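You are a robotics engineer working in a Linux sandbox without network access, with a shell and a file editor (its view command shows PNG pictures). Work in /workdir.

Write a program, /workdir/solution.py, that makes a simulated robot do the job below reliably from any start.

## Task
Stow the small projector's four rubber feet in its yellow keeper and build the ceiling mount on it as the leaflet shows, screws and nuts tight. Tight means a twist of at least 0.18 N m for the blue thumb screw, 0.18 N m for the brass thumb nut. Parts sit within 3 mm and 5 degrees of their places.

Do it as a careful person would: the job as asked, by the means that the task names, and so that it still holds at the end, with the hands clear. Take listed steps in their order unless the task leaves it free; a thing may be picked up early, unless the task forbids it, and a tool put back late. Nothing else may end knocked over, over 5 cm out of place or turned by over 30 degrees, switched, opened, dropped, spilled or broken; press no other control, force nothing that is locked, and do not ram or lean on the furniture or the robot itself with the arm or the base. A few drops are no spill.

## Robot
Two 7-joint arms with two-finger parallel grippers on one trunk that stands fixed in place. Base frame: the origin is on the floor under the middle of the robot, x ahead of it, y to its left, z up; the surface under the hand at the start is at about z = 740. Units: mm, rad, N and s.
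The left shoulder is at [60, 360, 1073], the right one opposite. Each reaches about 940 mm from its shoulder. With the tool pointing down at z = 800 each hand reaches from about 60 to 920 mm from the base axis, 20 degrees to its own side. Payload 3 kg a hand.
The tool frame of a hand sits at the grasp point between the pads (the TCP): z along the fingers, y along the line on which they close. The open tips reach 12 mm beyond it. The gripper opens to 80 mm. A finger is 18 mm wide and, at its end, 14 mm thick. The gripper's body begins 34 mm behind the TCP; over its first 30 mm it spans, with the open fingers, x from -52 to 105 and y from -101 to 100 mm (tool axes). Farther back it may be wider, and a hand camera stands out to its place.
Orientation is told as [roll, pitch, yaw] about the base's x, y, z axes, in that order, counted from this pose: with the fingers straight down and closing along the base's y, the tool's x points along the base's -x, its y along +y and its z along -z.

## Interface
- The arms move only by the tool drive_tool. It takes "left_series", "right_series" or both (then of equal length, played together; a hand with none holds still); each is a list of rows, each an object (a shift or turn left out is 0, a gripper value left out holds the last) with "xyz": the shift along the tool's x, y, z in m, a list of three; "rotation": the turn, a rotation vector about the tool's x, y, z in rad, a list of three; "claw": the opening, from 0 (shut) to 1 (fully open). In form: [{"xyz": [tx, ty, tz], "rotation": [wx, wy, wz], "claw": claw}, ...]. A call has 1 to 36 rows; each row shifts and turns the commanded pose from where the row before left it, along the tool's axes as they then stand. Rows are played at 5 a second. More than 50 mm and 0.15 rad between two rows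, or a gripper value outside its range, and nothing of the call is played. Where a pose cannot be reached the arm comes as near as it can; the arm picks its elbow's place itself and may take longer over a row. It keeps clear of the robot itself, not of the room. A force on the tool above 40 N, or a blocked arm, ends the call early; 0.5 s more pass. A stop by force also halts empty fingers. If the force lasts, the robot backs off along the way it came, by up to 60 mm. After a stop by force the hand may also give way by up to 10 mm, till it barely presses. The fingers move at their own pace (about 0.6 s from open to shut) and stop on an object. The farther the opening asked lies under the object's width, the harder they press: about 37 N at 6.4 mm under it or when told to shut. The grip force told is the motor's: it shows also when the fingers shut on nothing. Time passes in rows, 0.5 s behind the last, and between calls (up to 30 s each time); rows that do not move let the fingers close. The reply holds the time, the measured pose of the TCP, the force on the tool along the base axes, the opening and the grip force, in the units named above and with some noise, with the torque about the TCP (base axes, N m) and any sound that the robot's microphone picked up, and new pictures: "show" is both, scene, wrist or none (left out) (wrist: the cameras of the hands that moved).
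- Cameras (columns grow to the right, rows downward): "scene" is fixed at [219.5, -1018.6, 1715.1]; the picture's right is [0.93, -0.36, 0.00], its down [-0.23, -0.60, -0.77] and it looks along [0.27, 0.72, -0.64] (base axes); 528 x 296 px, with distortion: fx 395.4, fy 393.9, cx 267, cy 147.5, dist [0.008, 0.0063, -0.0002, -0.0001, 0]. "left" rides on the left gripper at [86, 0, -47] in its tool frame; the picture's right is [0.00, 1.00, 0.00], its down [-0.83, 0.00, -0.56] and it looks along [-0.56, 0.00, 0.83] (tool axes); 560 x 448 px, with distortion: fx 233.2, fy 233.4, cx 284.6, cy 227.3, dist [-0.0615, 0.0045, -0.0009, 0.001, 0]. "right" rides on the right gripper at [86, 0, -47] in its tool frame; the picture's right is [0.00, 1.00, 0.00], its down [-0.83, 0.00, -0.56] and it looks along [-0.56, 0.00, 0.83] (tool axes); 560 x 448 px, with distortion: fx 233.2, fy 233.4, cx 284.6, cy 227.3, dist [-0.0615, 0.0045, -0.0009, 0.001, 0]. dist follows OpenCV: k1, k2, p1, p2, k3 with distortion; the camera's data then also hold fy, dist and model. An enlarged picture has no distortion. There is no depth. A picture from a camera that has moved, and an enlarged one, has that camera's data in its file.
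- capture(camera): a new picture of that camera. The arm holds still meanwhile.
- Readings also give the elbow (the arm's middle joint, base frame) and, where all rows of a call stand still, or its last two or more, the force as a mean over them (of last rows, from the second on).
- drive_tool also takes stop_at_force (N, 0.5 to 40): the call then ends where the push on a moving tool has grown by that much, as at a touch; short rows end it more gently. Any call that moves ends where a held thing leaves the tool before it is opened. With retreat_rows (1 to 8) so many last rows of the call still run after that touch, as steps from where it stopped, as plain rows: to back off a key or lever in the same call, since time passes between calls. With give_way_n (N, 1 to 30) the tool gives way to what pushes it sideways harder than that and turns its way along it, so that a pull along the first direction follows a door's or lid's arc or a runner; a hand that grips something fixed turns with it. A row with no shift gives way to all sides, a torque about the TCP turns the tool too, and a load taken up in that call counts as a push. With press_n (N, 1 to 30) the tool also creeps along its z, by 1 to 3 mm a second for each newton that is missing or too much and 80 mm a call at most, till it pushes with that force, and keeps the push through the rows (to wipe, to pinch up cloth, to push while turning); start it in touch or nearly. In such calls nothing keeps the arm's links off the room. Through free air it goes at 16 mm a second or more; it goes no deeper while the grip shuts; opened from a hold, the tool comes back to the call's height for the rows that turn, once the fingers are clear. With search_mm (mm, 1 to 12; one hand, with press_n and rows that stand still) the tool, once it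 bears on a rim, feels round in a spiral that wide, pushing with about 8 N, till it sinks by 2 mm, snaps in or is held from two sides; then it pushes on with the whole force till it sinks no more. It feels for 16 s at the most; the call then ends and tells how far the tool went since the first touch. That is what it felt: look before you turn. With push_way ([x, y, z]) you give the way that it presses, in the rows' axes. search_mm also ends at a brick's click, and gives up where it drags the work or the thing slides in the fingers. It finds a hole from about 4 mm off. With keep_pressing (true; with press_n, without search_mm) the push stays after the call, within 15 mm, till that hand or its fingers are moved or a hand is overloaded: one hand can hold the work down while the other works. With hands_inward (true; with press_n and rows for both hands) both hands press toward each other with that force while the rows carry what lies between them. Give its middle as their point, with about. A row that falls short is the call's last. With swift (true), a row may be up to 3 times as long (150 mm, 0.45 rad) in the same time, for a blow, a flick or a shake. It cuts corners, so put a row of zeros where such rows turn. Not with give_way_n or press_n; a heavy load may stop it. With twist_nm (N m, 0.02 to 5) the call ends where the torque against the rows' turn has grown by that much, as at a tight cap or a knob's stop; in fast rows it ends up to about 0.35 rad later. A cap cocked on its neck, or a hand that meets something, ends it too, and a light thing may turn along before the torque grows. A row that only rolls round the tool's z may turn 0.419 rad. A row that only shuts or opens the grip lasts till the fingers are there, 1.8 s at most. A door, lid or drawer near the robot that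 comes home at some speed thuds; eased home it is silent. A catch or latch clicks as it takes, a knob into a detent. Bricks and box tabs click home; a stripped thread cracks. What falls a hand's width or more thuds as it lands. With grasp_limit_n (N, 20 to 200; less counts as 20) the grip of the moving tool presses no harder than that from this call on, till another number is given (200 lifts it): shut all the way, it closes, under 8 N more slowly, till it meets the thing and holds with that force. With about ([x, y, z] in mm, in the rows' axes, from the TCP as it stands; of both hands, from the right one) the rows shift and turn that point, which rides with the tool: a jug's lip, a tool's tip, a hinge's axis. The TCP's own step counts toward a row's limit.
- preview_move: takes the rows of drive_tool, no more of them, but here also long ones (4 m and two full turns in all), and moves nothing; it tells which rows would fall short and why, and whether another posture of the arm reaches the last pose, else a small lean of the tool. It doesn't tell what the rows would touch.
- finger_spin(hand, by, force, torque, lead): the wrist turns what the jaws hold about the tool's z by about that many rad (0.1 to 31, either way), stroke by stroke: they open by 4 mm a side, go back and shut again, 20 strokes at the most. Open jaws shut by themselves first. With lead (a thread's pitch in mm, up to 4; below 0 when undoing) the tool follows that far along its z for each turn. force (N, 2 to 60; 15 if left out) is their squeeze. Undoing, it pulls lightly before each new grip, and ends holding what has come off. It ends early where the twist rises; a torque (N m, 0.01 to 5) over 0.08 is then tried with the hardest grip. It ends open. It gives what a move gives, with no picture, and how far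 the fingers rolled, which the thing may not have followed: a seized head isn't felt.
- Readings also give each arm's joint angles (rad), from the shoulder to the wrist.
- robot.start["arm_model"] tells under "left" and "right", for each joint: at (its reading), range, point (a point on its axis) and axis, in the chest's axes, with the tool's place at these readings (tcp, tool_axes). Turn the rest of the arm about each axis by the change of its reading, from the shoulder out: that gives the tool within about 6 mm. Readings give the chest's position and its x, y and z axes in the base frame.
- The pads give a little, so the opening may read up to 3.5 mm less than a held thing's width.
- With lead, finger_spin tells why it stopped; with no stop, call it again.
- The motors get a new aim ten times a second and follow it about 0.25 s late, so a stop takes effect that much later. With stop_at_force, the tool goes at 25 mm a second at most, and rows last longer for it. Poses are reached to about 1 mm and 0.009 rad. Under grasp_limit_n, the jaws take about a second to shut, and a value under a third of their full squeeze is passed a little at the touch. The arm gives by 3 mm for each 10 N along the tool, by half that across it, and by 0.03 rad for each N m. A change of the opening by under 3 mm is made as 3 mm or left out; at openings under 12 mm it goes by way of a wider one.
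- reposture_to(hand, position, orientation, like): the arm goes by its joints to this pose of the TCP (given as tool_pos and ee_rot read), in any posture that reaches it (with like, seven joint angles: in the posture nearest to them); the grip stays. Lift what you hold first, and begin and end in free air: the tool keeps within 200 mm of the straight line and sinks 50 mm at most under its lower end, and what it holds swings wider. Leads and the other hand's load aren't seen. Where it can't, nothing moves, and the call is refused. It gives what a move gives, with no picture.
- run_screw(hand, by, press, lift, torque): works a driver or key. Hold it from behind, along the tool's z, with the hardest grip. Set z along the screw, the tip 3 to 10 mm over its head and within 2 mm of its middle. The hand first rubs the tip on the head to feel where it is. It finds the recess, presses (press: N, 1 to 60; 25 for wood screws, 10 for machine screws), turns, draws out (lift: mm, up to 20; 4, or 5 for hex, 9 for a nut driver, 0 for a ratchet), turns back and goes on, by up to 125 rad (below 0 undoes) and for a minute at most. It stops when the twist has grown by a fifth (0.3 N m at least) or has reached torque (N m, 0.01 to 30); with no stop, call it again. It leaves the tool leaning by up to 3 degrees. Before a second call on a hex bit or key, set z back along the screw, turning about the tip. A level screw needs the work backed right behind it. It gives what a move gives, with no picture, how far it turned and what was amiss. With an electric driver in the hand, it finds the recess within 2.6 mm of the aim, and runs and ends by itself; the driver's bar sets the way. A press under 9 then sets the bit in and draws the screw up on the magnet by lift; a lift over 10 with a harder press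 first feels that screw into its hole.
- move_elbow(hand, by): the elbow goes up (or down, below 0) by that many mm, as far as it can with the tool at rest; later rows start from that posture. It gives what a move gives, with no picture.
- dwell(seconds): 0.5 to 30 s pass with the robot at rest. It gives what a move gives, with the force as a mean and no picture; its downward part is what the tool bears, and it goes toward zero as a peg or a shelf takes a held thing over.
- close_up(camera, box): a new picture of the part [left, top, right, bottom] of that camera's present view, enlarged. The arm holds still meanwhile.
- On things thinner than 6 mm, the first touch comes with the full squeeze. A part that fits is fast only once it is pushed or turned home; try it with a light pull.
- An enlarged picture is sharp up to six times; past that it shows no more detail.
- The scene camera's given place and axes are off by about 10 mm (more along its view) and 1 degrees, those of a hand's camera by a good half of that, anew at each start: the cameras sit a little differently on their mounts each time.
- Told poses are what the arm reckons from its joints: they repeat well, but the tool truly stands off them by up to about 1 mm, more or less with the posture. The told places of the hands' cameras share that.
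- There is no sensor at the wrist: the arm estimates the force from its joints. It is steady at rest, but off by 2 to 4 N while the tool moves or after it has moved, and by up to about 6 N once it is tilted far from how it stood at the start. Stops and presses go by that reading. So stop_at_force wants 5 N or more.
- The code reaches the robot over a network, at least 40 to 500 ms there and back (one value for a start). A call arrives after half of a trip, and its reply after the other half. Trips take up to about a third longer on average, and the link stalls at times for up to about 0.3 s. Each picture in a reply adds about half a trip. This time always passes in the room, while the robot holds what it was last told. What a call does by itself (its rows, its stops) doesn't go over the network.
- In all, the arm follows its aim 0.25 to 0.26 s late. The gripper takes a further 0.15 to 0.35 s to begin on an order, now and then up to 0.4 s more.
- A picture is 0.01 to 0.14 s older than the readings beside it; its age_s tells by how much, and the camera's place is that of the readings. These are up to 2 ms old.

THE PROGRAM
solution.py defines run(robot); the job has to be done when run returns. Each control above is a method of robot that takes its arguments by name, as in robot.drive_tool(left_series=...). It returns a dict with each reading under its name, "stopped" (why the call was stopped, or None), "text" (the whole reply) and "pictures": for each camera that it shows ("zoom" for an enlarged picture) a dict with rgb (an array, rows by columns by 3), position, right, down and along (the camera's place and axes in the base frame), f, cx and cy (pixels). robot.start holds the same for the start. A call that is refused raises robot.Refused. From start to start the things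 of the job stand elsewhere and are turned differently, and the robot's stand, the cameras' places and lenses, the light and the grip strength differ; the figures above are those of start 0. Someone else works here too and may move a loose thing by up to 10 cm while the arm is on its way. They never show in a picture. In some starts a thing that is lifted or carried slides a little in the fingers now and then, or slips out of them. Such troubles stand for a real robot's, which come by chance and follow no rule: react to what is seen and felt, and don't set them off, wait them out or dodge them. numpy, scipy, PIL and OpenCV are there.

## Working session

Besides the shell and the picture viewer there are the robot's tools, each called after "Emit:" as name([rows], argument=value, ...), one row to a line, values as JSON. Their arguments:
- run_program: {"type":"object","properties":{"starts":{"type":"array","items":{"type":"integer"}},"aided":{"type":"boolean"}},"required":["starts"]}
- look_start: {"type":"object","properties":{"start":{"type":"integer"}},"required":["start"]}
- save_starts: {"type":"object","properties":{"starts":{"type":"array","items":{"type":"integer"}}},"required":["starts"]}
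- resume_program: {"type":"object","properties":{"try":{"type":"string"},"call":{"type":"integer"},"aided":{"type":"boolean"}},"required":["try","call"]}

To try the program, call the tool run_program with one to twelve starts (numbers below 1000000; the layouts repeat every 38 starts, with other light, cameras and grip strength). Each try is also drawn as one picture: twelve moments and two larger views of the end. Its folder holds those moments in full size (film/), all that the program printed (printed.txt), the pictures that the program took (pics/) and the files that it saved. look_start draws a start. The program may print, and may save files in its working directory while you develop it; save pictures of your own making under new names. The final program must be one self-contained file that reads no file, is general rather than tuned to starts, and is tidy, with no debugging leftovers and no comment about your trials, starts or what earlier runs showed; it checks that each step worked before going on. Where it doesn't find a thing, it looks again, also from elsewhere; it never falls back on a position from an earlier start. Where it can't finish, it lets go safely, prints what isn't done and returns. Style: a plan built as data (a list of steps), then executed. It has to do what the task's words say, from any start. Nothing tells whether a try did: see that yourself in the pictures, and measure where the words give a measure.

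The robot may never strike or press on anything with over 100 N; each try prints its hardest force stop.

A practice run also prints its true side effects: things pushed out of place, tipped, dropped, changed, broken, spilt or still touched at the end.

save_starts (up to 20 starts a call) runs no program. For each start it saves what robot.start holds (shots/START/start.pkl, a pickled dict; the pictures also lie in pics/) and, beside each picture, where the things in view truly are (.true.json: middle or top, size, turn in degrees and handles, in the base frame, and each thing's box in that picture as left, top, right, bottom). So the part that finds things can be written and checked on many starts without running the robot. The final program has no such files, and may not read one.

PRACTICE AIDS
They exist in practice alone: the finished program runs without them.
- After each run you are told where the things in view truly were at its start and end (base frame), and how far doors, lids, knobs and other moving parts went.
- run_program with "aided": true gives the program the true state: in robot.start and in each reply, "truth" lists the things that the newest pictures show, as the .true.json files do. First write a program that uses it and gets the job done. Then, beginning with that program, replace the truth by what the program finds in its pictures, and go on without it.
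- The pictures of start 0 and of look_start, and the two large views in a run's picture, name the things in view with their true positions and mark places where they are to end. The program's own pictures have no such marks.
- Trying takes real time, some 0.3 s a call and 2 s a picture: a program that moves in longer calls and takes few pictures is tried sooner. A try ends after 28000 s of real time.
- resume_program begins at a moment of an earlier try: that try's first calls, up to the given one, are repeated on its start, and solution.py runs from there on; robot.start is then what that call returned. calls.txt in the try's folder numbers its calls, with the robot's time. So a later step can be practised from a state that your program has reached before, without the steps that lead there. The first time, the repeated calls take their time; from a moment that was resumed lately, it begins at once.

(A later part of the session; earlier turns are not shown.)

```bash
cd /workdir && ls && wc -l src/* && cp -r src bak/c11a
```

```text
bak
ck
dev
m1.png
m2.png
m3.png
pics
runs
shots
solution.py
src
start0
   326 src/a_geometry.py
   271 src/b_models.py
   251 src/c_vision.py
    98 src/d_arm.py
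   173 src/e_hand.py
   129 src/f_scene.py
   228 src/g_search.py
   414 src/h_planner.py
    48 src/i_plan.py
   265 src/j_scout.py
   353 src/k_work.py
    11 src/l_run.py
  2567 total
```

```bash
cd /workdir && cat src/a_geometry.py src/b_models.py
```

```text
"""Stow a projector's rubber feet and build the ceiling mount on it.

Every part is described by a small solid model. The hand cameras are calibrated on the yellow keeper, the
parts are found by colour and measured by fitting their models to edges, and a planner picks grasps that
are within reach and clear of everything on the table. Units: mm, rad, N.
"""
from collections import Counter, namedtuple
from contextlib import contextmanager, suppress
from dataclasses import dataclass
from itertools import chain, compress, cycle

import cv2
import numpy as np
from scipy.optimize import least_squares
from scipy.spatial.transform import Rotation

cv2.setNumThreads(1)


# ---------------------------------------------------------------------------------------------- geometry

X, Y, Z = np.eye(3)
DOWN = np.diag([-1.0, 1.0, -1.0])
rad = np.radians


def unit(v):
    v = np.asarray(v, float)
    return v / np.maximum(np.linalg.norm(v, axis=-1, keepdims=True), 1e-12)


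def dot(a, b):
    return (a * b).sum(-1)


def wrap(angle):
    return (angle + np.pi) % (2 * np.pi) - np.pi


def rotation(axis, angle):
    """Rotation matrices about one unit axis, for an angle or an array of angles."""
    k = np.array([[0, -axis[2], axis[1]], [axis[2], 0, -axis[0]], [-axis[1], axis[0], 0]], float)
    angle = np.asarray(angle, float)[..., None, None]
    return np.eye(3) + np.sin(angle) * k + (1 - np.cos(angle)) * (k @ k)


def frame(position=(0, 0, 0), axes=np.eye(3)):
    axes, position = np.asarray(axes, float), np.asarray(position, float)
    pose = np.zeros(np.broadcast_shapes(axes.shape[:-2], position.shape[:-1]) + (4, 4))
    pose[..., :3, :3], pose[..., :3, 3], pose[..., 3, 3] = axes, position, 1
    return pose


def shift(x=0.0, y=0.0, z=0.0):
    return frame((x, y, z))


def turn(axis, angle):
    return frame(axes=rotation(axis, angle))


def inverse(pose):
    axes = np.swapaxes(pose[..., :3, :3], -1, -2)
    return frame(-(axes @ pose[..., :3, 3:])[..., 0], axes)


def apply(pose, points):
    return np.asarray(points, float) @ pose[:3, :3].T + pose[:3, 3]


def carried(poses, spheres):
    """Spheres (x, y, z, radius) given in a frame, for each of some poses of that frame."""
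    points = spheres[..., :3] @ np.swapaxes(poses[:, :3, :3], 1, 2) + poses[:, None, :3, 3]
    return np.dstack([points, np.broadcast_to(spheres[..., 3], points.shape[:2])])


def from_twist(twist):
    return frame(twist[:3], Rotation.from_rotvec(twist[3:]).as_matrix())


def to_twist(pose):
    return np.r_[pose[:3, 3], Rotation.from_matrix(pose[:3, :3]).as_rotvec()]


def apart(a, b):
    """Distance and angle between two poses."""
    twist = to_twist(inverse(a) @ b)
    return np.linalg.norm(twist[:3]), np.linalg.norm(twist[3:])


def closest(poses, pose):
    """The one of some poses that is turned most like another."""
    return poses[(poses[:, :3, :3] * pose[:3, :3]).sum((1, 2)).argmax()]


def between(a, b, share):
    return a @ from_twist(share * to_twist(inverse(a) @ b))


def angle_between(a, b):
    return np.arccos(np.clip(dot(unit(a), unit(b)), -1, 1))


def swing(a, b):
    """The shortest rotation that takes direction a to direction b."""
    axis = np.cross(unit(a), unit(b))
    if np.linalg.norm(axis) < 1e-9:
        axis = np.cross(a, [0.36, 0.48, 0.8])
    return rotation(unit(axis), angle_between(a, b))


def heading(pose):
    return np.arctan2(pose[1, 0], pose[0, 0])


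def circle(x, y, radius):
    a = np.linspace(0, 2 * np.pi, 72, endpoint=False)
    return np.c_[x + radius * np.cos(a), y + radius * np.sin(a)]


def arc(x, y, radius, first, last):
    a = np.linspace(first, last, 16)
    return np.c_[x + radius * np.cos(a), y + radius * np.sin(a)]


def rectangle(half_x, half_y, corner=0.0):
    signs = [(1, 1), (-1, 1), (-1, -1), (1, -1)]
    if not corner:
        return np.array(signs) * [half_x, half_y]
    return np.vstack([arc(sx * (half_x - corner), sy * (half_y - corner), corner, k * np.pi / 2, (k + 1) * np.pi / 2)
                      for k, (sx, sy) in enumerate(signs)])


def slot(line, radius):
    """The outline round a line of points."""
    line = np.asarray(line, float)
    ways = unit(np.gradient(line, axis=0))
    right = radius * np.c_[ways[:, 1], -ways[:, 0]]
    first, last = np.arctan2(*right[[0, -1]].T[::-1])
    return np.vstack([line + right, arc(*line[-1], radius, last, last + np.pi),
                      (line - right)[::-1], arc(*line[0], radius, first + np.pi, first + 2 * np.pi)])


class Solids:
    """A set of upright prisms with rounded corners (boxes and cylinders), each in a frame of its own."""

    SIDES = np.arange(16) * np.pi / 8
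    NORMALS = np.vstack([np.c_[np.cos(SIDES), np.sin(SIDES), np.zeros(16)], Z, -Z])

    def __init__(self, poses=(), sizes=()):
        self.poses = np.reshape(poses, (-1, 4, 4)).astype(float)
        self.sizes = np.reshape(sizes, (-1, 4)).astype(float)  # three half sizes and the corner radius

    def __len__(self):
        return len(self.sizes)

    def __add__(self, other):
        return Solids(np.vstack([self.poses, other.poses]), np.vstack([self.sizes, other.sizes]))

    def moved(self, pose):
        return Solids(pose @ self.poses, self.sizes)

    def local(self, points):
        return (points[None] - self.poses[:, None, :3, 3]) @ self.poses[:, :3, :3]

    def distances(self, points):
        """Signed distance from each solid (rows) to each point (columns)."""
        over = np.abs(self.local(np.asarray(points, float))) - self.sizes[:, None, :3]
        corner = self.sizes[:, None, 3]
        x, y, z = over[..., 0] + corner, over[..., 1] + corner, over[..., 2]
        side = np.hypot(np.maximum(x, 0), np.maximum(y, 0)) + np.minimum(np.maximum(x, y), 0) - corner
        return np.hypot(np.maximum(side, 0), np.maximum(z, 0)) + np.minimum(np.maximum(side, z), 0)

    def distance(self, points):
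        return self.distances(points).min(0, initial=1e3)

    def near(self, point, radius):
        keep = self.distances([point])[:, 0] < radius
        return Solids(self.poses[keep], self.sizes[keep])

    def bounds(self):
        """The lowest and the highest corner of a box in base axes round each solid."""
        axes, corner = self.poses[:, :3, :3], self.sizes[:, 3:]
        core = self.sizes[:, :3] - corner * [1, 1, 0]
        half = (np.abs(axes) @ core[..., None])[..., 0] + corner * np.hypot(axes[..., 0], axes[..., 1])
        return self.poses[:, :3, 3] - half, self.poses[:, :3, 3] + half

    def room(self, spheres, most):
        """The narrowest gap, up to most, between the solids and each group of spheres (groups x spheres x 4)."""
        flat = spheres.reshape(-1, 4)
        gaps = np.full(len(flat), float(most))
        low, high = (np.ascontiguousarray((flat[:, :3] + side * (flat[:, 3:] + most)).T) for side in (-1, 1))
        starts, ends = self.bounds()
        for k in np.flatnonzero(((starts < high.max(1, initial=-1e9)) & (ends > low.min(1, initial=1e9))).all(1)):
            near = np.flatnonzero(low[2] < ends[k, 2])
            for axis in (0, 1):
                near = near[(low[axis, near] < ends[k, axis]) & (high[axis, near] > starts[k, axis])]
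            gap = Solids(self.poses[k], self.sizes[k]).distances(flat[near, :3])[0] - flat[near, 3]
            gaps[near] = np.minimum(gaps[near], gap)
        return gaps.reshape(spheres.shape[:2]).min(1, initial=most)

    def hits(self, eye, points, shrink=0.25):
        """For each ray from the eye to a point, the share of its length at which it first meets a solid."""
        if not len(self) or not len(points):
            return np.full(len(points), np.inf)
        corner = self.sizes[:, 3:]
        core = np.c_[self.sizes[:, :2] - corner, self.sizes[:, 2]]
        reach = core @ np.abs(self.NORMALS).T + 0.98 * corner * (self.NORMALS[:, 2] == 0) - shrink
        origin = self.local(np.array([eye]))
        room = (reach[:, None] - origin @ self.NORMALS.T).astype(np.float32)
        rate = ((self.local(points) - origin) @ self.NORMALS.T).astype(np.float32)
        rate[np.abs(rate) < 1e-6] = 1e-6
        share = room / rate
        enter = np.where(rate < 0, share, 0).max(-1)
        leave = np.where(rate > 0, share, np.inf).min(-1)
        return np.where((enter < leave) & (enter > 0), enter, np.inf).min(0)

    def hulls(self):
        """The corner points of each solid."""
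        a = self.SIDES + np.pi / 16
        way = np.c_[np.cos(a), np.sin(a)]
        corner = self.sizes[:, None, 3:]
        ring = np.sign(way) * (self.sizes[:, None, :2] - corner) + corner * way
        height = np.broadcast_to(self.sizes[:, None, 2:3], ring.shape[:2] + (1,))
        points = np.hstack([np.dstack([ring, height]), np.dstack([ring, -height])])
        return points @ np.swapaxes(self.poses[:, :3, :3], 1, 2) + self.poses[:, None, :3, 3]


def block(low, high, corner=0.0, at=np.eye(4)):
    low, high = np.array(low, float), np.array(high, float)
    return Solids(at @ frame((low + high) / 2), np.r_[(high - low) / 2, corner])


def cylinder(radius, z0, z1, at=np.eye(4)):
    return block((-radius, -radius, z0), (radius, radius, z1), radius, at)


class Shape:
    """A rigid model: solids that hide and collide, and the edges that show in a picture."""

    def __init__(self, spacing=1.5):
        self.spacing = spacing
        self.solids = Solids()
        self.edges = np.zeros((0, 13))  # point, tangent, the two face normals, 1 if rounded
        self.cones = []

    def add(self, *solids):
        self.solids = sum(solids, self.solids)
        return self

    def edge(self, at, points, tangents, one, other, rounded=False):
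        vectors = [np.broadcast_to(v, points.shape) @ at[:3, :3].T for v in (tangents, one, other)]
        self.edges = np.vstack([self.edges, np.c_[np.hstack([apply(at, points)] + vectors), [rounded] * len(points)]])

    def lathe(self, profile, at=np.eye(4), solid=True):
        """A turned body. The profile lists (radius, height) with the material on its left; a third figure is the
        radius of a rounded edge, which shows only as an outline."""
        fillets = [corner[2] if len(corner) > 2 else 0 for corner in profile]
        profile = np.array([corner[:2] for corner in profile], float)
        ways = unit(np.diff(profile, axis=0))
        for corner, fillet, before, after in zip(profile[1:-1], fillets[1:], ways, ways[1:]):
            if before[0] * after[1] - before[1] * after[0] > 0.4:
                r, z = corner + 0.27 * fillet * (after - before)
                a = np.linspace(0, 2 * np.pi, max(20, int(2 * np.pi * r / self.spacing)), endpoint=False)
                out = np.c_[np.cos(a), np.sin(a), 0 * a]
                self.edge(at, r * out + z * Z, np.cross(Z, out), before[1] * out - before[0] * Z,
                          after[1] * out - after[0] * Z, fillet > 0)
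        for (r0, z0), (r1, z1), low, high in zip(profile, profile[1:], fillets, fillets[1:]):
            if z1 - z0 > 1.2:
                self.cones.append((at, r0, z0 + low, r1, z1 - high))
            if solid and z1 > z0:
                self.add(cylinder(min(r0, r1), z0 + 0.3 * low, z1 - 0.3 * high, at))
        return self

    def wall(self, outline, z0, z1, at=np.eye(4), hole=False, foot=True):
        """The edges of an outline (anticlockwise) drawn out from z0 to z1; a hole shows only its near rim."""
        outline = np.asarray(outline, float)
        outline = outline[np.linalg.norm(outline - np.roll(outline, 1, 0), axis=1) > 1e-6]
        steps = np.roll(outline, -1, 0) - outline
        lengths = np.linalg.norm(steps, axis=1)
        ends = np.cumsum(lengths)
        count = max(16, int(ends[-1] / self.spacing))
        along = (np.arange(count) + 0.5) * ends[-1] / count
        k = np.searchsorted(ends, along)
        ways = np.c_[unit(steps), 0 * lengths]
        points = np.c_[outline[k], 0 * k] + ways[k] * (along - ends[k] + lengths[k])[:, None]
        out = np.cross(ways, Z)
        self.edge(at, points + z1 * Z, ways[k], Z, Z if hole else out[k])
        if foot:
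            self.edge(at, points + z0 * Z, ways[k], -Z, -Z if hole else out[k])
        if not hole and z1 - z0 > 4:
            heights = np.arange(z0 + 1, z1 - 0.5, self.spacing)
            for i in np.flatnonzero(np.cross(np.roll(ways, 1, 0), ways)[:, 2] > 0.6):
                self.edge(at, np.r_[outline[i], 0] + heights[:, None] * Z, Z, out[i - 1], out[i])
        return self

    def box(self, low, high, corner=0.0, at=np.eye(4), foot=True):
        low, high = np.array(low, float), np.array(high, float)
        outline = rectangle(*(high - low)[:2] / 2, corner) + (high + low)[:2] / 2
        return self.wall(outline, low[2], high[2], at, foot=foot).add(block(low, high, corner, at))

    def include(self, other, at=np.eye(4)):
        e = other.edges
        turned = [e[:, k:k + 3] @ at[:3, :3].T for k in (3, 6, 9)]
        self.edges = np.vstack([self.edges, np.hstack([apply(at, e[:, :3])] + turned + [e[:, 12:]])])
        self.cones += [(at @ cone[0],) + cone[1:] for cone in other.cones]
        return self.add(other.solids.moved(at))

    def facing(self, eye):
        """Points and tangents of the edges and outlines that face an eye given in the model's frame."""
        e = self.edges
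        sight = unit(eye - e[:, :3])
        one, other = dot(sight, e[:, 6:9]), dot(sight, e[:, 9:12])
        seen = (np.maximum(one, other) > 0.03) & ((e[:, 12] == 0) | (np.minimum(one, other) < 0))
        found = [e[seen, :6]]
        for at, r0, z0, r1, z1 in self.cones:
            x, y, z = apply(inverse(at), eye)
            touch = (r0 + (z - z0) * (r1 - r0) / (z1 - z0)) / max(np.hypot(x, y), 1e-6)
            if abs(touch) < 0.9:
                count = max(1, int((z1 - z0) / self.spacing * 1.5))
                share = (np.arange(count)[:, None] + 0.5) / count
                for a in np.arctan2(y, x) + np.array([-1, 1]) * np.arccos(touch):
                    low, high = apply(at, [[r * np.cos(a), r * np.sin(a), h] for r, h in ((r0, z0), (r1, z1))])
                    found.append(np.c_[low + share * (high - low), np.tile(unit(high - low), (count, 1))])
        found = np.vstack(found)
        return found[:, :3], found[:, 3:]
# ------------------------------------------------------------------------------------------------ models

SOCKETS = [(100, 72), (100, -72), (-100, -72), (-100, 72)]
RINGS = [(x, -82.4) for x in (-54, -18, 18, 54)]
DECK, PLATEAU, RING_FLOOR, SOCKET_FLOOR = 80.0, 88.0, 82.0, 89.0
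ARM_TOP, DISC_TOP, STUD_X = 108.0, 111.0, 56.0
CHEEK, PIN_HEIGHT = 18.6, 27.0
SPINS = turn(Z, np.arange(24) * np.pi / 12)
HALVES, FIXED = SPINS[::12], SPINS[:1]


def keeper_shape():
    shape = Shape(1.5).box((-69, -95.4, RING_FLOOR - 0.5), (69, -69.4, RING_FLOOR), foot=False)
    for x, y in RINGS:
        shape.lathe([(11.77, 0), (11.77, 5.8), (9.68, 5.8), (9.68, 5)], shift(x, y, RING_FLOOR), solid=False)
        shape.add(cylinder(11.77, 0, 5.8, shift(x, y, RING_FLOOR)))
    return shape


def projector_shape():
    shape = keeper_shape().add(block((-130, -105, 0), (130, 105, DECK - 3), 14),
                               block((-126, -101, DECK - 3), (126, 101, DECK), 14),
                               block((-77.5, -56, DECK), (77.5, 56, PLATEAU), 10),
                               cylinder(35, 105, 127, shift(72, 0, 42) @ turn(X, np.pi / 2)))
    for x, y in SOCKETS:
        shape.lathe([(12.75, DECK), (12.75, 93.8, 0.6), (9.8, 93.8), (9.8, 93)], shift(x, y), solid=False)
        shape.add(cylinder(12.75, DECK, SOCKET_FLOOR, shift(x, y)))
        for k in range(8):
            shape.add(block((9.3, -4.5, SOCKET_FLOOR), (12.3, 4.5, 94), 0, shift(x, y) @ turn(Z, k * np.pi / 4)))
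        for radius in (4.8, 2.65):
            shape.wall(circle(x, y, radius), SOCKET_FLOOR, 89.3, hole=True, foot=False)
    return shape


def foot_shape():
    return Shape(1.0).lathe([(0, 0), (8.2, 0, 1.5), (8.2, 16.8, 2.0), (0, 16.8)])


def spacer_shape():
    return Shape(1.0).lathe([(2.75, 1), (2.75, 0), (8.28, 0, 1.2), (8.28, 16.1), (5.4, 16.1), (4.65, 18.6),
                             (2.75, 18.6), (2.75, 17.6)])


def screw_shape():
    return Shape(1.0).lathe([(0, -22.3), (1.7, -22.3), (2.25, -21.4), (2.25, 0), (8.4, 0), (8.4, 2.1), (4.9, 2.1), (4.9, 7),
                             (12.7, 7, 0.9), (12.7, 19, 0.9), (0, 19)])


def nut_shape():
    return Shape(1.0).lathe([(3, 1), (3, 0), (7.2, 0), (7.2, 5.4), (13.05, 5.4), (12.55, 15.9), (3, 15.9), (3, 15)])


def pin_shape():
    return Shape(1.0).lathe([(0, -46), (1.7, -46), (3.55, -42), (3.55, 0), (9, 0), (9, 3), (7.45, 7), (7.45, 22),
                             (9, 26), (9, 29), (8, 30), (0, 30)])


def arm_shape():
    hole, width = np.array([44.0, 72.0]), 11.5
    a, quarter = np.arctan2(hole[1], hole[0]), np.pi / 2
    shape = Shape(1.5).wall(np.vstack([arc(hole[0], -hole[1], width, -a - quarter, quarter - a), [[width / np.sin(a), 0]],
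                                       arc(*hole, width, a - quarter, a + quarter),
                                       arc(0, 0, width, a + quarter, 3 * quarter - a)]), -3, 0)
    for side in (-1, 1):
        end = hole * [1, side]
        shape.wall(circle(*end, 6), -3, 0, hole=True).wall(slot([0.24 * end, 0.75 * end], 2.6), -3, 0, hole=True)
        shape.add(block((-width, -width, -3), (np.hypot(*hole) + width, width, 0), width, turn(Z, side * a)))
    return shape.lathe([(2.95, 0), (2.95, 14.7), (2.35, 15.5), (0, 15.5)]).add(block((-5, -7, -20), (5, 7, -3)))


def disc_shape():
    shape = Shape(2.0).lathe([(0, -3), (75, -3), (75, 0), (0, 0)])
    for half in (np.eye(4), turn(Z, np.pi)):
        cheek = half @ turn(X, np.pi / 2)
        shape.wall(circle(STUD_X, 0, 4.3), -3, 0, half, hole=True)
        shape.wall(np.vstack([[[-18.5, 0], [18.5, 0]], arc(0, 27, 18.5, 0, np.pi)]), 15.7, CHEEK, cheek)
        shape.wall(circle(0, PIN_HEIGHT, 4.5), 15.7, CHEEK, cheek, hole=True)
        shape.add(block((-18.5, 0, 15.7), (18.5, 27, CHEEK), 0, cheek), cylinder(18.5, 15.7, CHEEK, cheek @ shift(y=27)))
        shape.box((15.7, -15.7, 0), (18.5, 15.7, 12), at=half)
        radii = np.linspace(36.3, 63, 9)
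        for middle in (52, 78, 104, 130):
            a = rad(middle - 0.72 * (radii - 49.5))
            shape.wall(slot(np.c_[radii * np.cos(a), radii * np.sin(a)], 2.95), -3, 0, half, hole=True)
    return shape


def post_shape():
    shape = Shape(2.0).box((-45, -25, 77), (45, 25, 88), 7).box((-14.8, -14.8, 0), (14.8, 14.8, 77))
    for x in (-32, 32):
        shape.wall(slot([(x, -9), (x, 9)], 3.5), 77, 88, hole=True)
    return shape.wall(circle(0, 0, 4.6), -14.8, 14.8, shift(z=PIN_HEIGHT) @ turn(X, np.pi / 2), hole=True)


def screw_tray_shape():
    shape = Shape(3.0).box((-76.2, -95.1, 0), (76.2, 95.1, 7))
    for y in (-69, -23, 23, 69):
        shape.lathe([(7.3, 7), (7.3, 32.2), (3.4, 32.2), (3.4, 31)], shift(48.4, y)).add(cylinder(2.5, 7, 12, shift(1, y)))
    return shape.add(cylinder(2.5, 7, 12, shift(-49, 23)), cylinder(2.5, 7, 12, shift(-49, 69)),
                     block((-34, -63, 7), (-11, -42, 26)))


def arm_tray_shape():
    shape = Shape(3.0).box((-94.8, -71.8, 0), (94.8, 71.8, 6.2))
    for x, y in rectangle(72, 57.7):
        shape.lathe([(8.8, 6.2), (8.8, 24), (5.2, 24), (5.2, 26.6), (0, 26.6)], shift(x, y))
    return shape


def stand_shape():
    shape = Shape(2.0).box((-35, -35, 0), (35, 35, 6.3)).wall(rectangle(18.4, 18.4), 6.3, 17.4, foot=False)
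    return shape.wall(rectangle(16, 16), 6.3, 17.4, hole=True, foot=False).add(
        *(block((16, -18.4, 6.3), (18.4, 18.4, 17.4), 0, side) for side in SPINS[::6]))


def leaflet_shape():
    board = turn(Y, rad(27))
    return Shape(6.0).wall(rectangle(150, 212) + [150, 0], -1, 0, board @ turn(Y, -np.pi / 2), foot=False).add(
        block((0, -212, 0), (6, 212, 300), 0, board))


def balls(low, high, radius):
    """Spheres (x, y, z, radius) that line a box from inside."""
    steps = [np.linspace(a + radius, b - radius, int(np.ceil((b - a - 2 * radius) / (1.5 * radius))) + 1)
             for a, b in zip(low, high)]
    index = np.indices([len(s) for s in steps]).reshape(3, -1).T
    index = index[((index == 0) | (index == index.max(0))).any(1)]
    return np.c_[np.array([s[k] for s, k in zip(steps, index.T)]).T, np.full(len(index), radius)]


FINGER_BOXES = [((-8.8, 0, -6), (8.8, 14, 12.2), 3.5), ((-10, 3, -22), (10, 21, -6), 6), ((-11, 5, -36), (11, 27, -20), 7)]
FINGER = np.vstack([balls(*box) for box in FINGER_BOXES])
PALM = np.vstack([balls((-26, -102, -58), (26, 102, -34), 12), balls((-32, -102, -102), (32, 102, -50), 22),
                  balls((-54, -18, -82), (-26, 18, -44), 12), balls((68, -24, -70), (107, 24, -29), 12),
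                  [[38, 0, -76, 18], [58, 0, -66, 18], [0, 0, -120, 48], [0, 0, -160, 50], [0, 0, -215, 55]]])


def finger_balls(gap):
    return np.vstack([(FINGER + [0, gap / 2, 0, 0]) * [1, side, 1, 1] for side in (1, -1)])


def hand_solids(gap):
    """What hides the view of the hand's own camera."""
    return sum((block(low, high, 0, turn(Z, half) @ shift(y=gap / 2)) for low, high, _ in FINGER_BOXES
                for half in (0, np.pi)), block((-26, -102, -100), (26, 102, -34)))


PAD_MIDDLE, TIP = 3.4, 12.2  # along the tool's z
TO_LENS = unit([86, 0, -50])  # from the pads, in the tool's axes
Grip = namedtuple('Grip', 'tool width opening cost square spare', defaults=[False, False])


def grips(centre, width, angles, backs=(0,), cost=0.0, about=FIXED, square=True):
    """Grips that close along y on a centre: they lean about y by the angles and may be drawn back a little."""
    return [Grip(frame(centre) @ spun @ turn(Y, rad(angle)) @ frame(axes=DOWN) @ shift(z=-PAD_MIDDLE - back), width, width + 9,
                 cost + (back / 8) ** 2, square and angle == 0) for spun in about for angle in angles for back in backs]


def head_on(tool):
    """Whether the camera looks along a turned part that the tool holds, so that its tilt doesn't show."""
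    return tool[2, :3] @ TO_LENS > 0.92


class Kind:
    """What all things of one sort share: shape, colour, symmetries, grips and the ways to lie.

    leans: how it rests on a level surface; tilts: how else it may be found; painted: the heights between which it
    has its colour; holds: the grips to try (a kind without any stands level on the table); spares: more grips, only
    to get it out of an awkward place.
    """

    def __init__(self, name, shape, colour, turns=FIXED, holds=(), leans=((Y, 0),), tilts=(), painted=(-99, 130), spares=()):
        self.name, self.shape, self.colour, self.turns = name, shape, colour, turns
        self.round = len(turns) > 2
        self.grips = [grip._replace(cost=grip.cost + 3 * (self.round and head_on(grip.tool))) for grip in self.fitting(holds)]
        self.spares = self.fitting(self.varied([*holds, *spares], 1500)) if holds else []
        self.proof = 0.62 if holds else 0.5  # the merit from which a find counts
        corners = shape.solids.hulls().reshape(-1, 3)
        self.middle = (corners.min(0) + corners.max(0)) / 2
        self.radius = np.linalg.norm(corners - self.middle, axis=1).max()
        self.rests = [self.resting(turn(axis, rad(angle))) for axis, angle in leans]
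        leans = np.array([turn(axis, rad(angle)) for axis, angle in [*leans, *tilts]])
        self.attitudes = (SPINS[:, None] @ leans).reshape(-1, 4, 4)
        low, high = corners.min(0), corners.max(0)
        margin, count = 6 + self.radius / 20, int(np.clip(2 * self.radius, 60, 240))
        points = np.random.default_rng(0).uniform(low - margin, high + margin, (30000, 3))
        distance = shape.solids.distance(points)
        skin = np.vstack([shape.edges[::1 + len(shape.edges) // 80, :3], points[np.abs(distance + 0.3) < 0.3][:30]])
        self.balls = np.c_[skin, np.zeros(len(skin))]
        distance = np.maximum(distance, np.maximum(painted[0] - points[:, 2], points[:, 2] - painted[1]))
        self.inner = points[distance < -0.4][:count]  # points that have its colour, and points around it that don't
        if high[2] - low[2] < 50 and not self.round:
            points[:, 2] = np.median(self.inner[:, 2])
            distance = shape.solids.distance(points)
        self.outer = points[(distance > 3) & (distance < margin)][:count]

    def fitting(self, holds):
        """The grips in which the open hand is clear of the thing itself."""
        spheres = [carried(grip.tool[None], np.vstack([PALM, finger_balls(grip.opening)])) for grip in holds]
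        return list(compress(holds, self.shape.solids.room(np.vstack(spheres), 2) > 1)) if holds else []

    def varied(self, holds, count):
        """Grips near the given ones: off the pads' middle, leaning a little otherwise, and with the jaws less open."""
        random, pad = np.random.default_rng(0), shift(z=PAD_MIDDLE)
        jogs = random.uniform(-1, 1, (count, 7)) * [5.5, 0, 1, 0, 0.15, 0, 0.13 * self.round]
        return [Grip(turn(Z, jog[6]) @ grip.tool @ pad @ from_twist(jog[:6]) @ inverse(pad), grip.width, grip.width + 5,
                     grip.cost + 1 + (jog[0] / 6) ** 2, spare=True) for grip, jog in zip(cycle(holds), jogs)]

    def resting(self, lean):
        """The leaning pose that has the middle over the origin and the lowest point at height zero."""
        x, y, _ = apply(lean, self.middle)
        return shift(-x, -y, -self.shape.solids.moved(lean).bounds()[0][:, 2].min()) @ lean


AROUND, BACKWARDS = range(-135, 136, 15), range(150, 211, 15)
ANY_SIDE = ((Y, 0), (Y, 90), (Y, 180))
PROPPED = ((Y, 45), (Y, 135))
QUARTER = turn(Z, [np.pi / 2])


def end_grips(low, high, backs):
    """Grips on the two ends of a turned part, to get it out of a narrow place."""
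    return grips((0, 0, (low + high) / 2), high - low, [0], backs, 0.5, turn(X, [np.pi / 2, -np.pi / 2]), square=False)


FOOT = Kind('rubber foot', foot_shape(), 'dark', SPINS,
            grips((0, 0, 11.5), 16.4, AROUND, (2, 4.5, 7.5)) + end_grips(0, 16.8, (2.5, 6)), ANY_SIDE[:2])
SPACER = Kind('spacer', spacer_shape(), 'white', SPINS,
              grips((0, 0, 11), 16.7, AROUND, (2, 4.5, 7.5)) + end_grips(0, 18.6, (2.5, 6)), ANY_SIDE, PROPPED,
              spares=grips((0, 0, 6), 16.7, [*AROUND, *BACKWARDS], (2, 7.5)))
SCREW = Kind('thumb screw', screw_shape(), 'blue', SPINS,
             grips((0, 0, 13), 25.8, AROUND, (0, 3, 6)) + end_grips(-22.3, 19, (0, 3.5)),
             ANY_SIDE[1:], ((Y, 0), (Y, 70), (Y, 110)), (7, 19),
             grips((0, 0, 13), 25.8, BACKWARDS, (3, 6)) + grips((0, 0, -15), 4.5, [*AROUND, *BACKWARDS], (2, 5, 7), 0.5))
NUT = Kind('thumb nut', nut_shape(), 'yellow', SPINS,
           grips((0, 0, 10.5), 26.4, AROUND, (1, 3.5, 6)) + end_grips(0, 15.9, (1, 5, 9)), ANY_SIDE, PROPPED,
           spares=grips((0, 0, 10.5), 26.4, BACKWARDS, (3.5, 6)))
PIN = Kind('locking pin', pin_shape(), 'red', SPINS, grips((0, 0, 15), 16.0, AROUND, (0, 3, 6)),
           ((Y, 82.6),), ((Y, 90),), (0, 30), grips((0, 0, -15), 7.1, AROUND, (4, 7), 0.5))
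ARM = Kind('mount arm', arm_shape(), 'white', FIXED,
           grips((0, 0, 9), 5.9, [0], [1.5], about=SPINS) + grips((0, 0, 12.5), 5.9, [-20, 20], cost=0.3, about=SPINS[::2])
           + grips((0, 0, 13.8), 5.9, [-40, 40], cost=0.8, about=SPINS[::2]),
           ((Y, 18.6),), ((Y, 0), (X, 10), (X, -10)), (-3, 0))
DISC = Kind('mount disc', disc_shape(), 'white', HALVES,
            grips((0, 0, 30), 37.2, range(-60, 61, 10))
            + grips((0, 17.1, 24), 37.0, range(-60, 61, 15), cost=1.5, about=QUARTER)
            + grips((0, -17.1, 24), 37.0, range(-60, 61, 15), cost=1.5, about=QUARTER))
POST = Kind('drop post', post_shape(), 'white', HALVES,
            grips((0, 0, 81), 50.0, range(-30, 31, 10)) + grips((24, 0, 82.5), 50.0, range(30, 136, 15), cost=0.3)
            + grips((-24, 0, 82.5), 50.0, range(-135, -29, 15), cost=0.3)
            + grips((0, 0, 60), 29.6, [-120, -105, -90, -75, -60, 60, 75, 90, 105, 120], [6], 0.2, QUARTER),
            ((Y, 0), (X, 82.4), (Y, 68.6)), ((X, 36), (Y, 36), (Y, 180)),
            spares=[grip for z in (12, 35, 55) for grip in grips((0, 0, z), 29.6, [*AROUND, *BACKWARDS], (0, 6), 0.5, SPINS[:7:6])]
            + grips((0, 0, 82.5), 51.0, range(-24, 25, 8), about=turn(X, rad([-35, -29, -22, -14, 14, 22, 29, 35]))))
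PROJECTOR = Kind('projector', projector_shape(), 'dark', painted=(70, 80))
KEEPER = Kind('keeper', keeper_shape(), 'yellow')
SCREW_TRAY = Kind('screw tray', screw_tray_shape(), 'grey')
ARM_TRAY = Kind('arm tray', arm_tray_shape(), 'grey', HALVES)
STAND = Kind('post stand', stand_shape(), 'grey', HALVES)
LEAFLET = Kind('leaflet', leaflet_shape(), 'white')
STOCK = {LEAFLET: 1, DISC: 1, ARM: 2, POST: 1, SCREW_TRAY: 1, ARM_TRAY: 1, STAND: 1, PIN: 1, SCREW: 4, NUT: 2, SPACER: 4,
         FOOT: 4}


# For dragging the projector: grips on each of its sockets, and points all round its sides.
SOCKET_GRIPS = [grips((x, y, 91), 28.5, [0], about=SPINS[::2]) + grips((x, y, 94), 28.5, [-40, -20, 20, 40], about=SPINS[::2])
                for x, y in SOCKETS]
# For centring an arm's end round its spacer: grips across each of its legs.
LEG_GRIPS = {side: grips((27.3, 44.7 * side, -1.5), 23.0, [-20, 0, 20], [4.5], about=turn(Z, side * np.arctan2(72, 44)) @ HALVES)
             for side in (-1, 1)}
LABEL = block((-42, -18, PLATEAU), (42, 18, PLATEAU + 10))
FLANKS = Shape(10.0).box((-130, -105, 4), (130, 105, 76), 14).box((37, -127, 4), (107, -105, 40)).edges[:, :4] * [1, 1, 1, 0]
```

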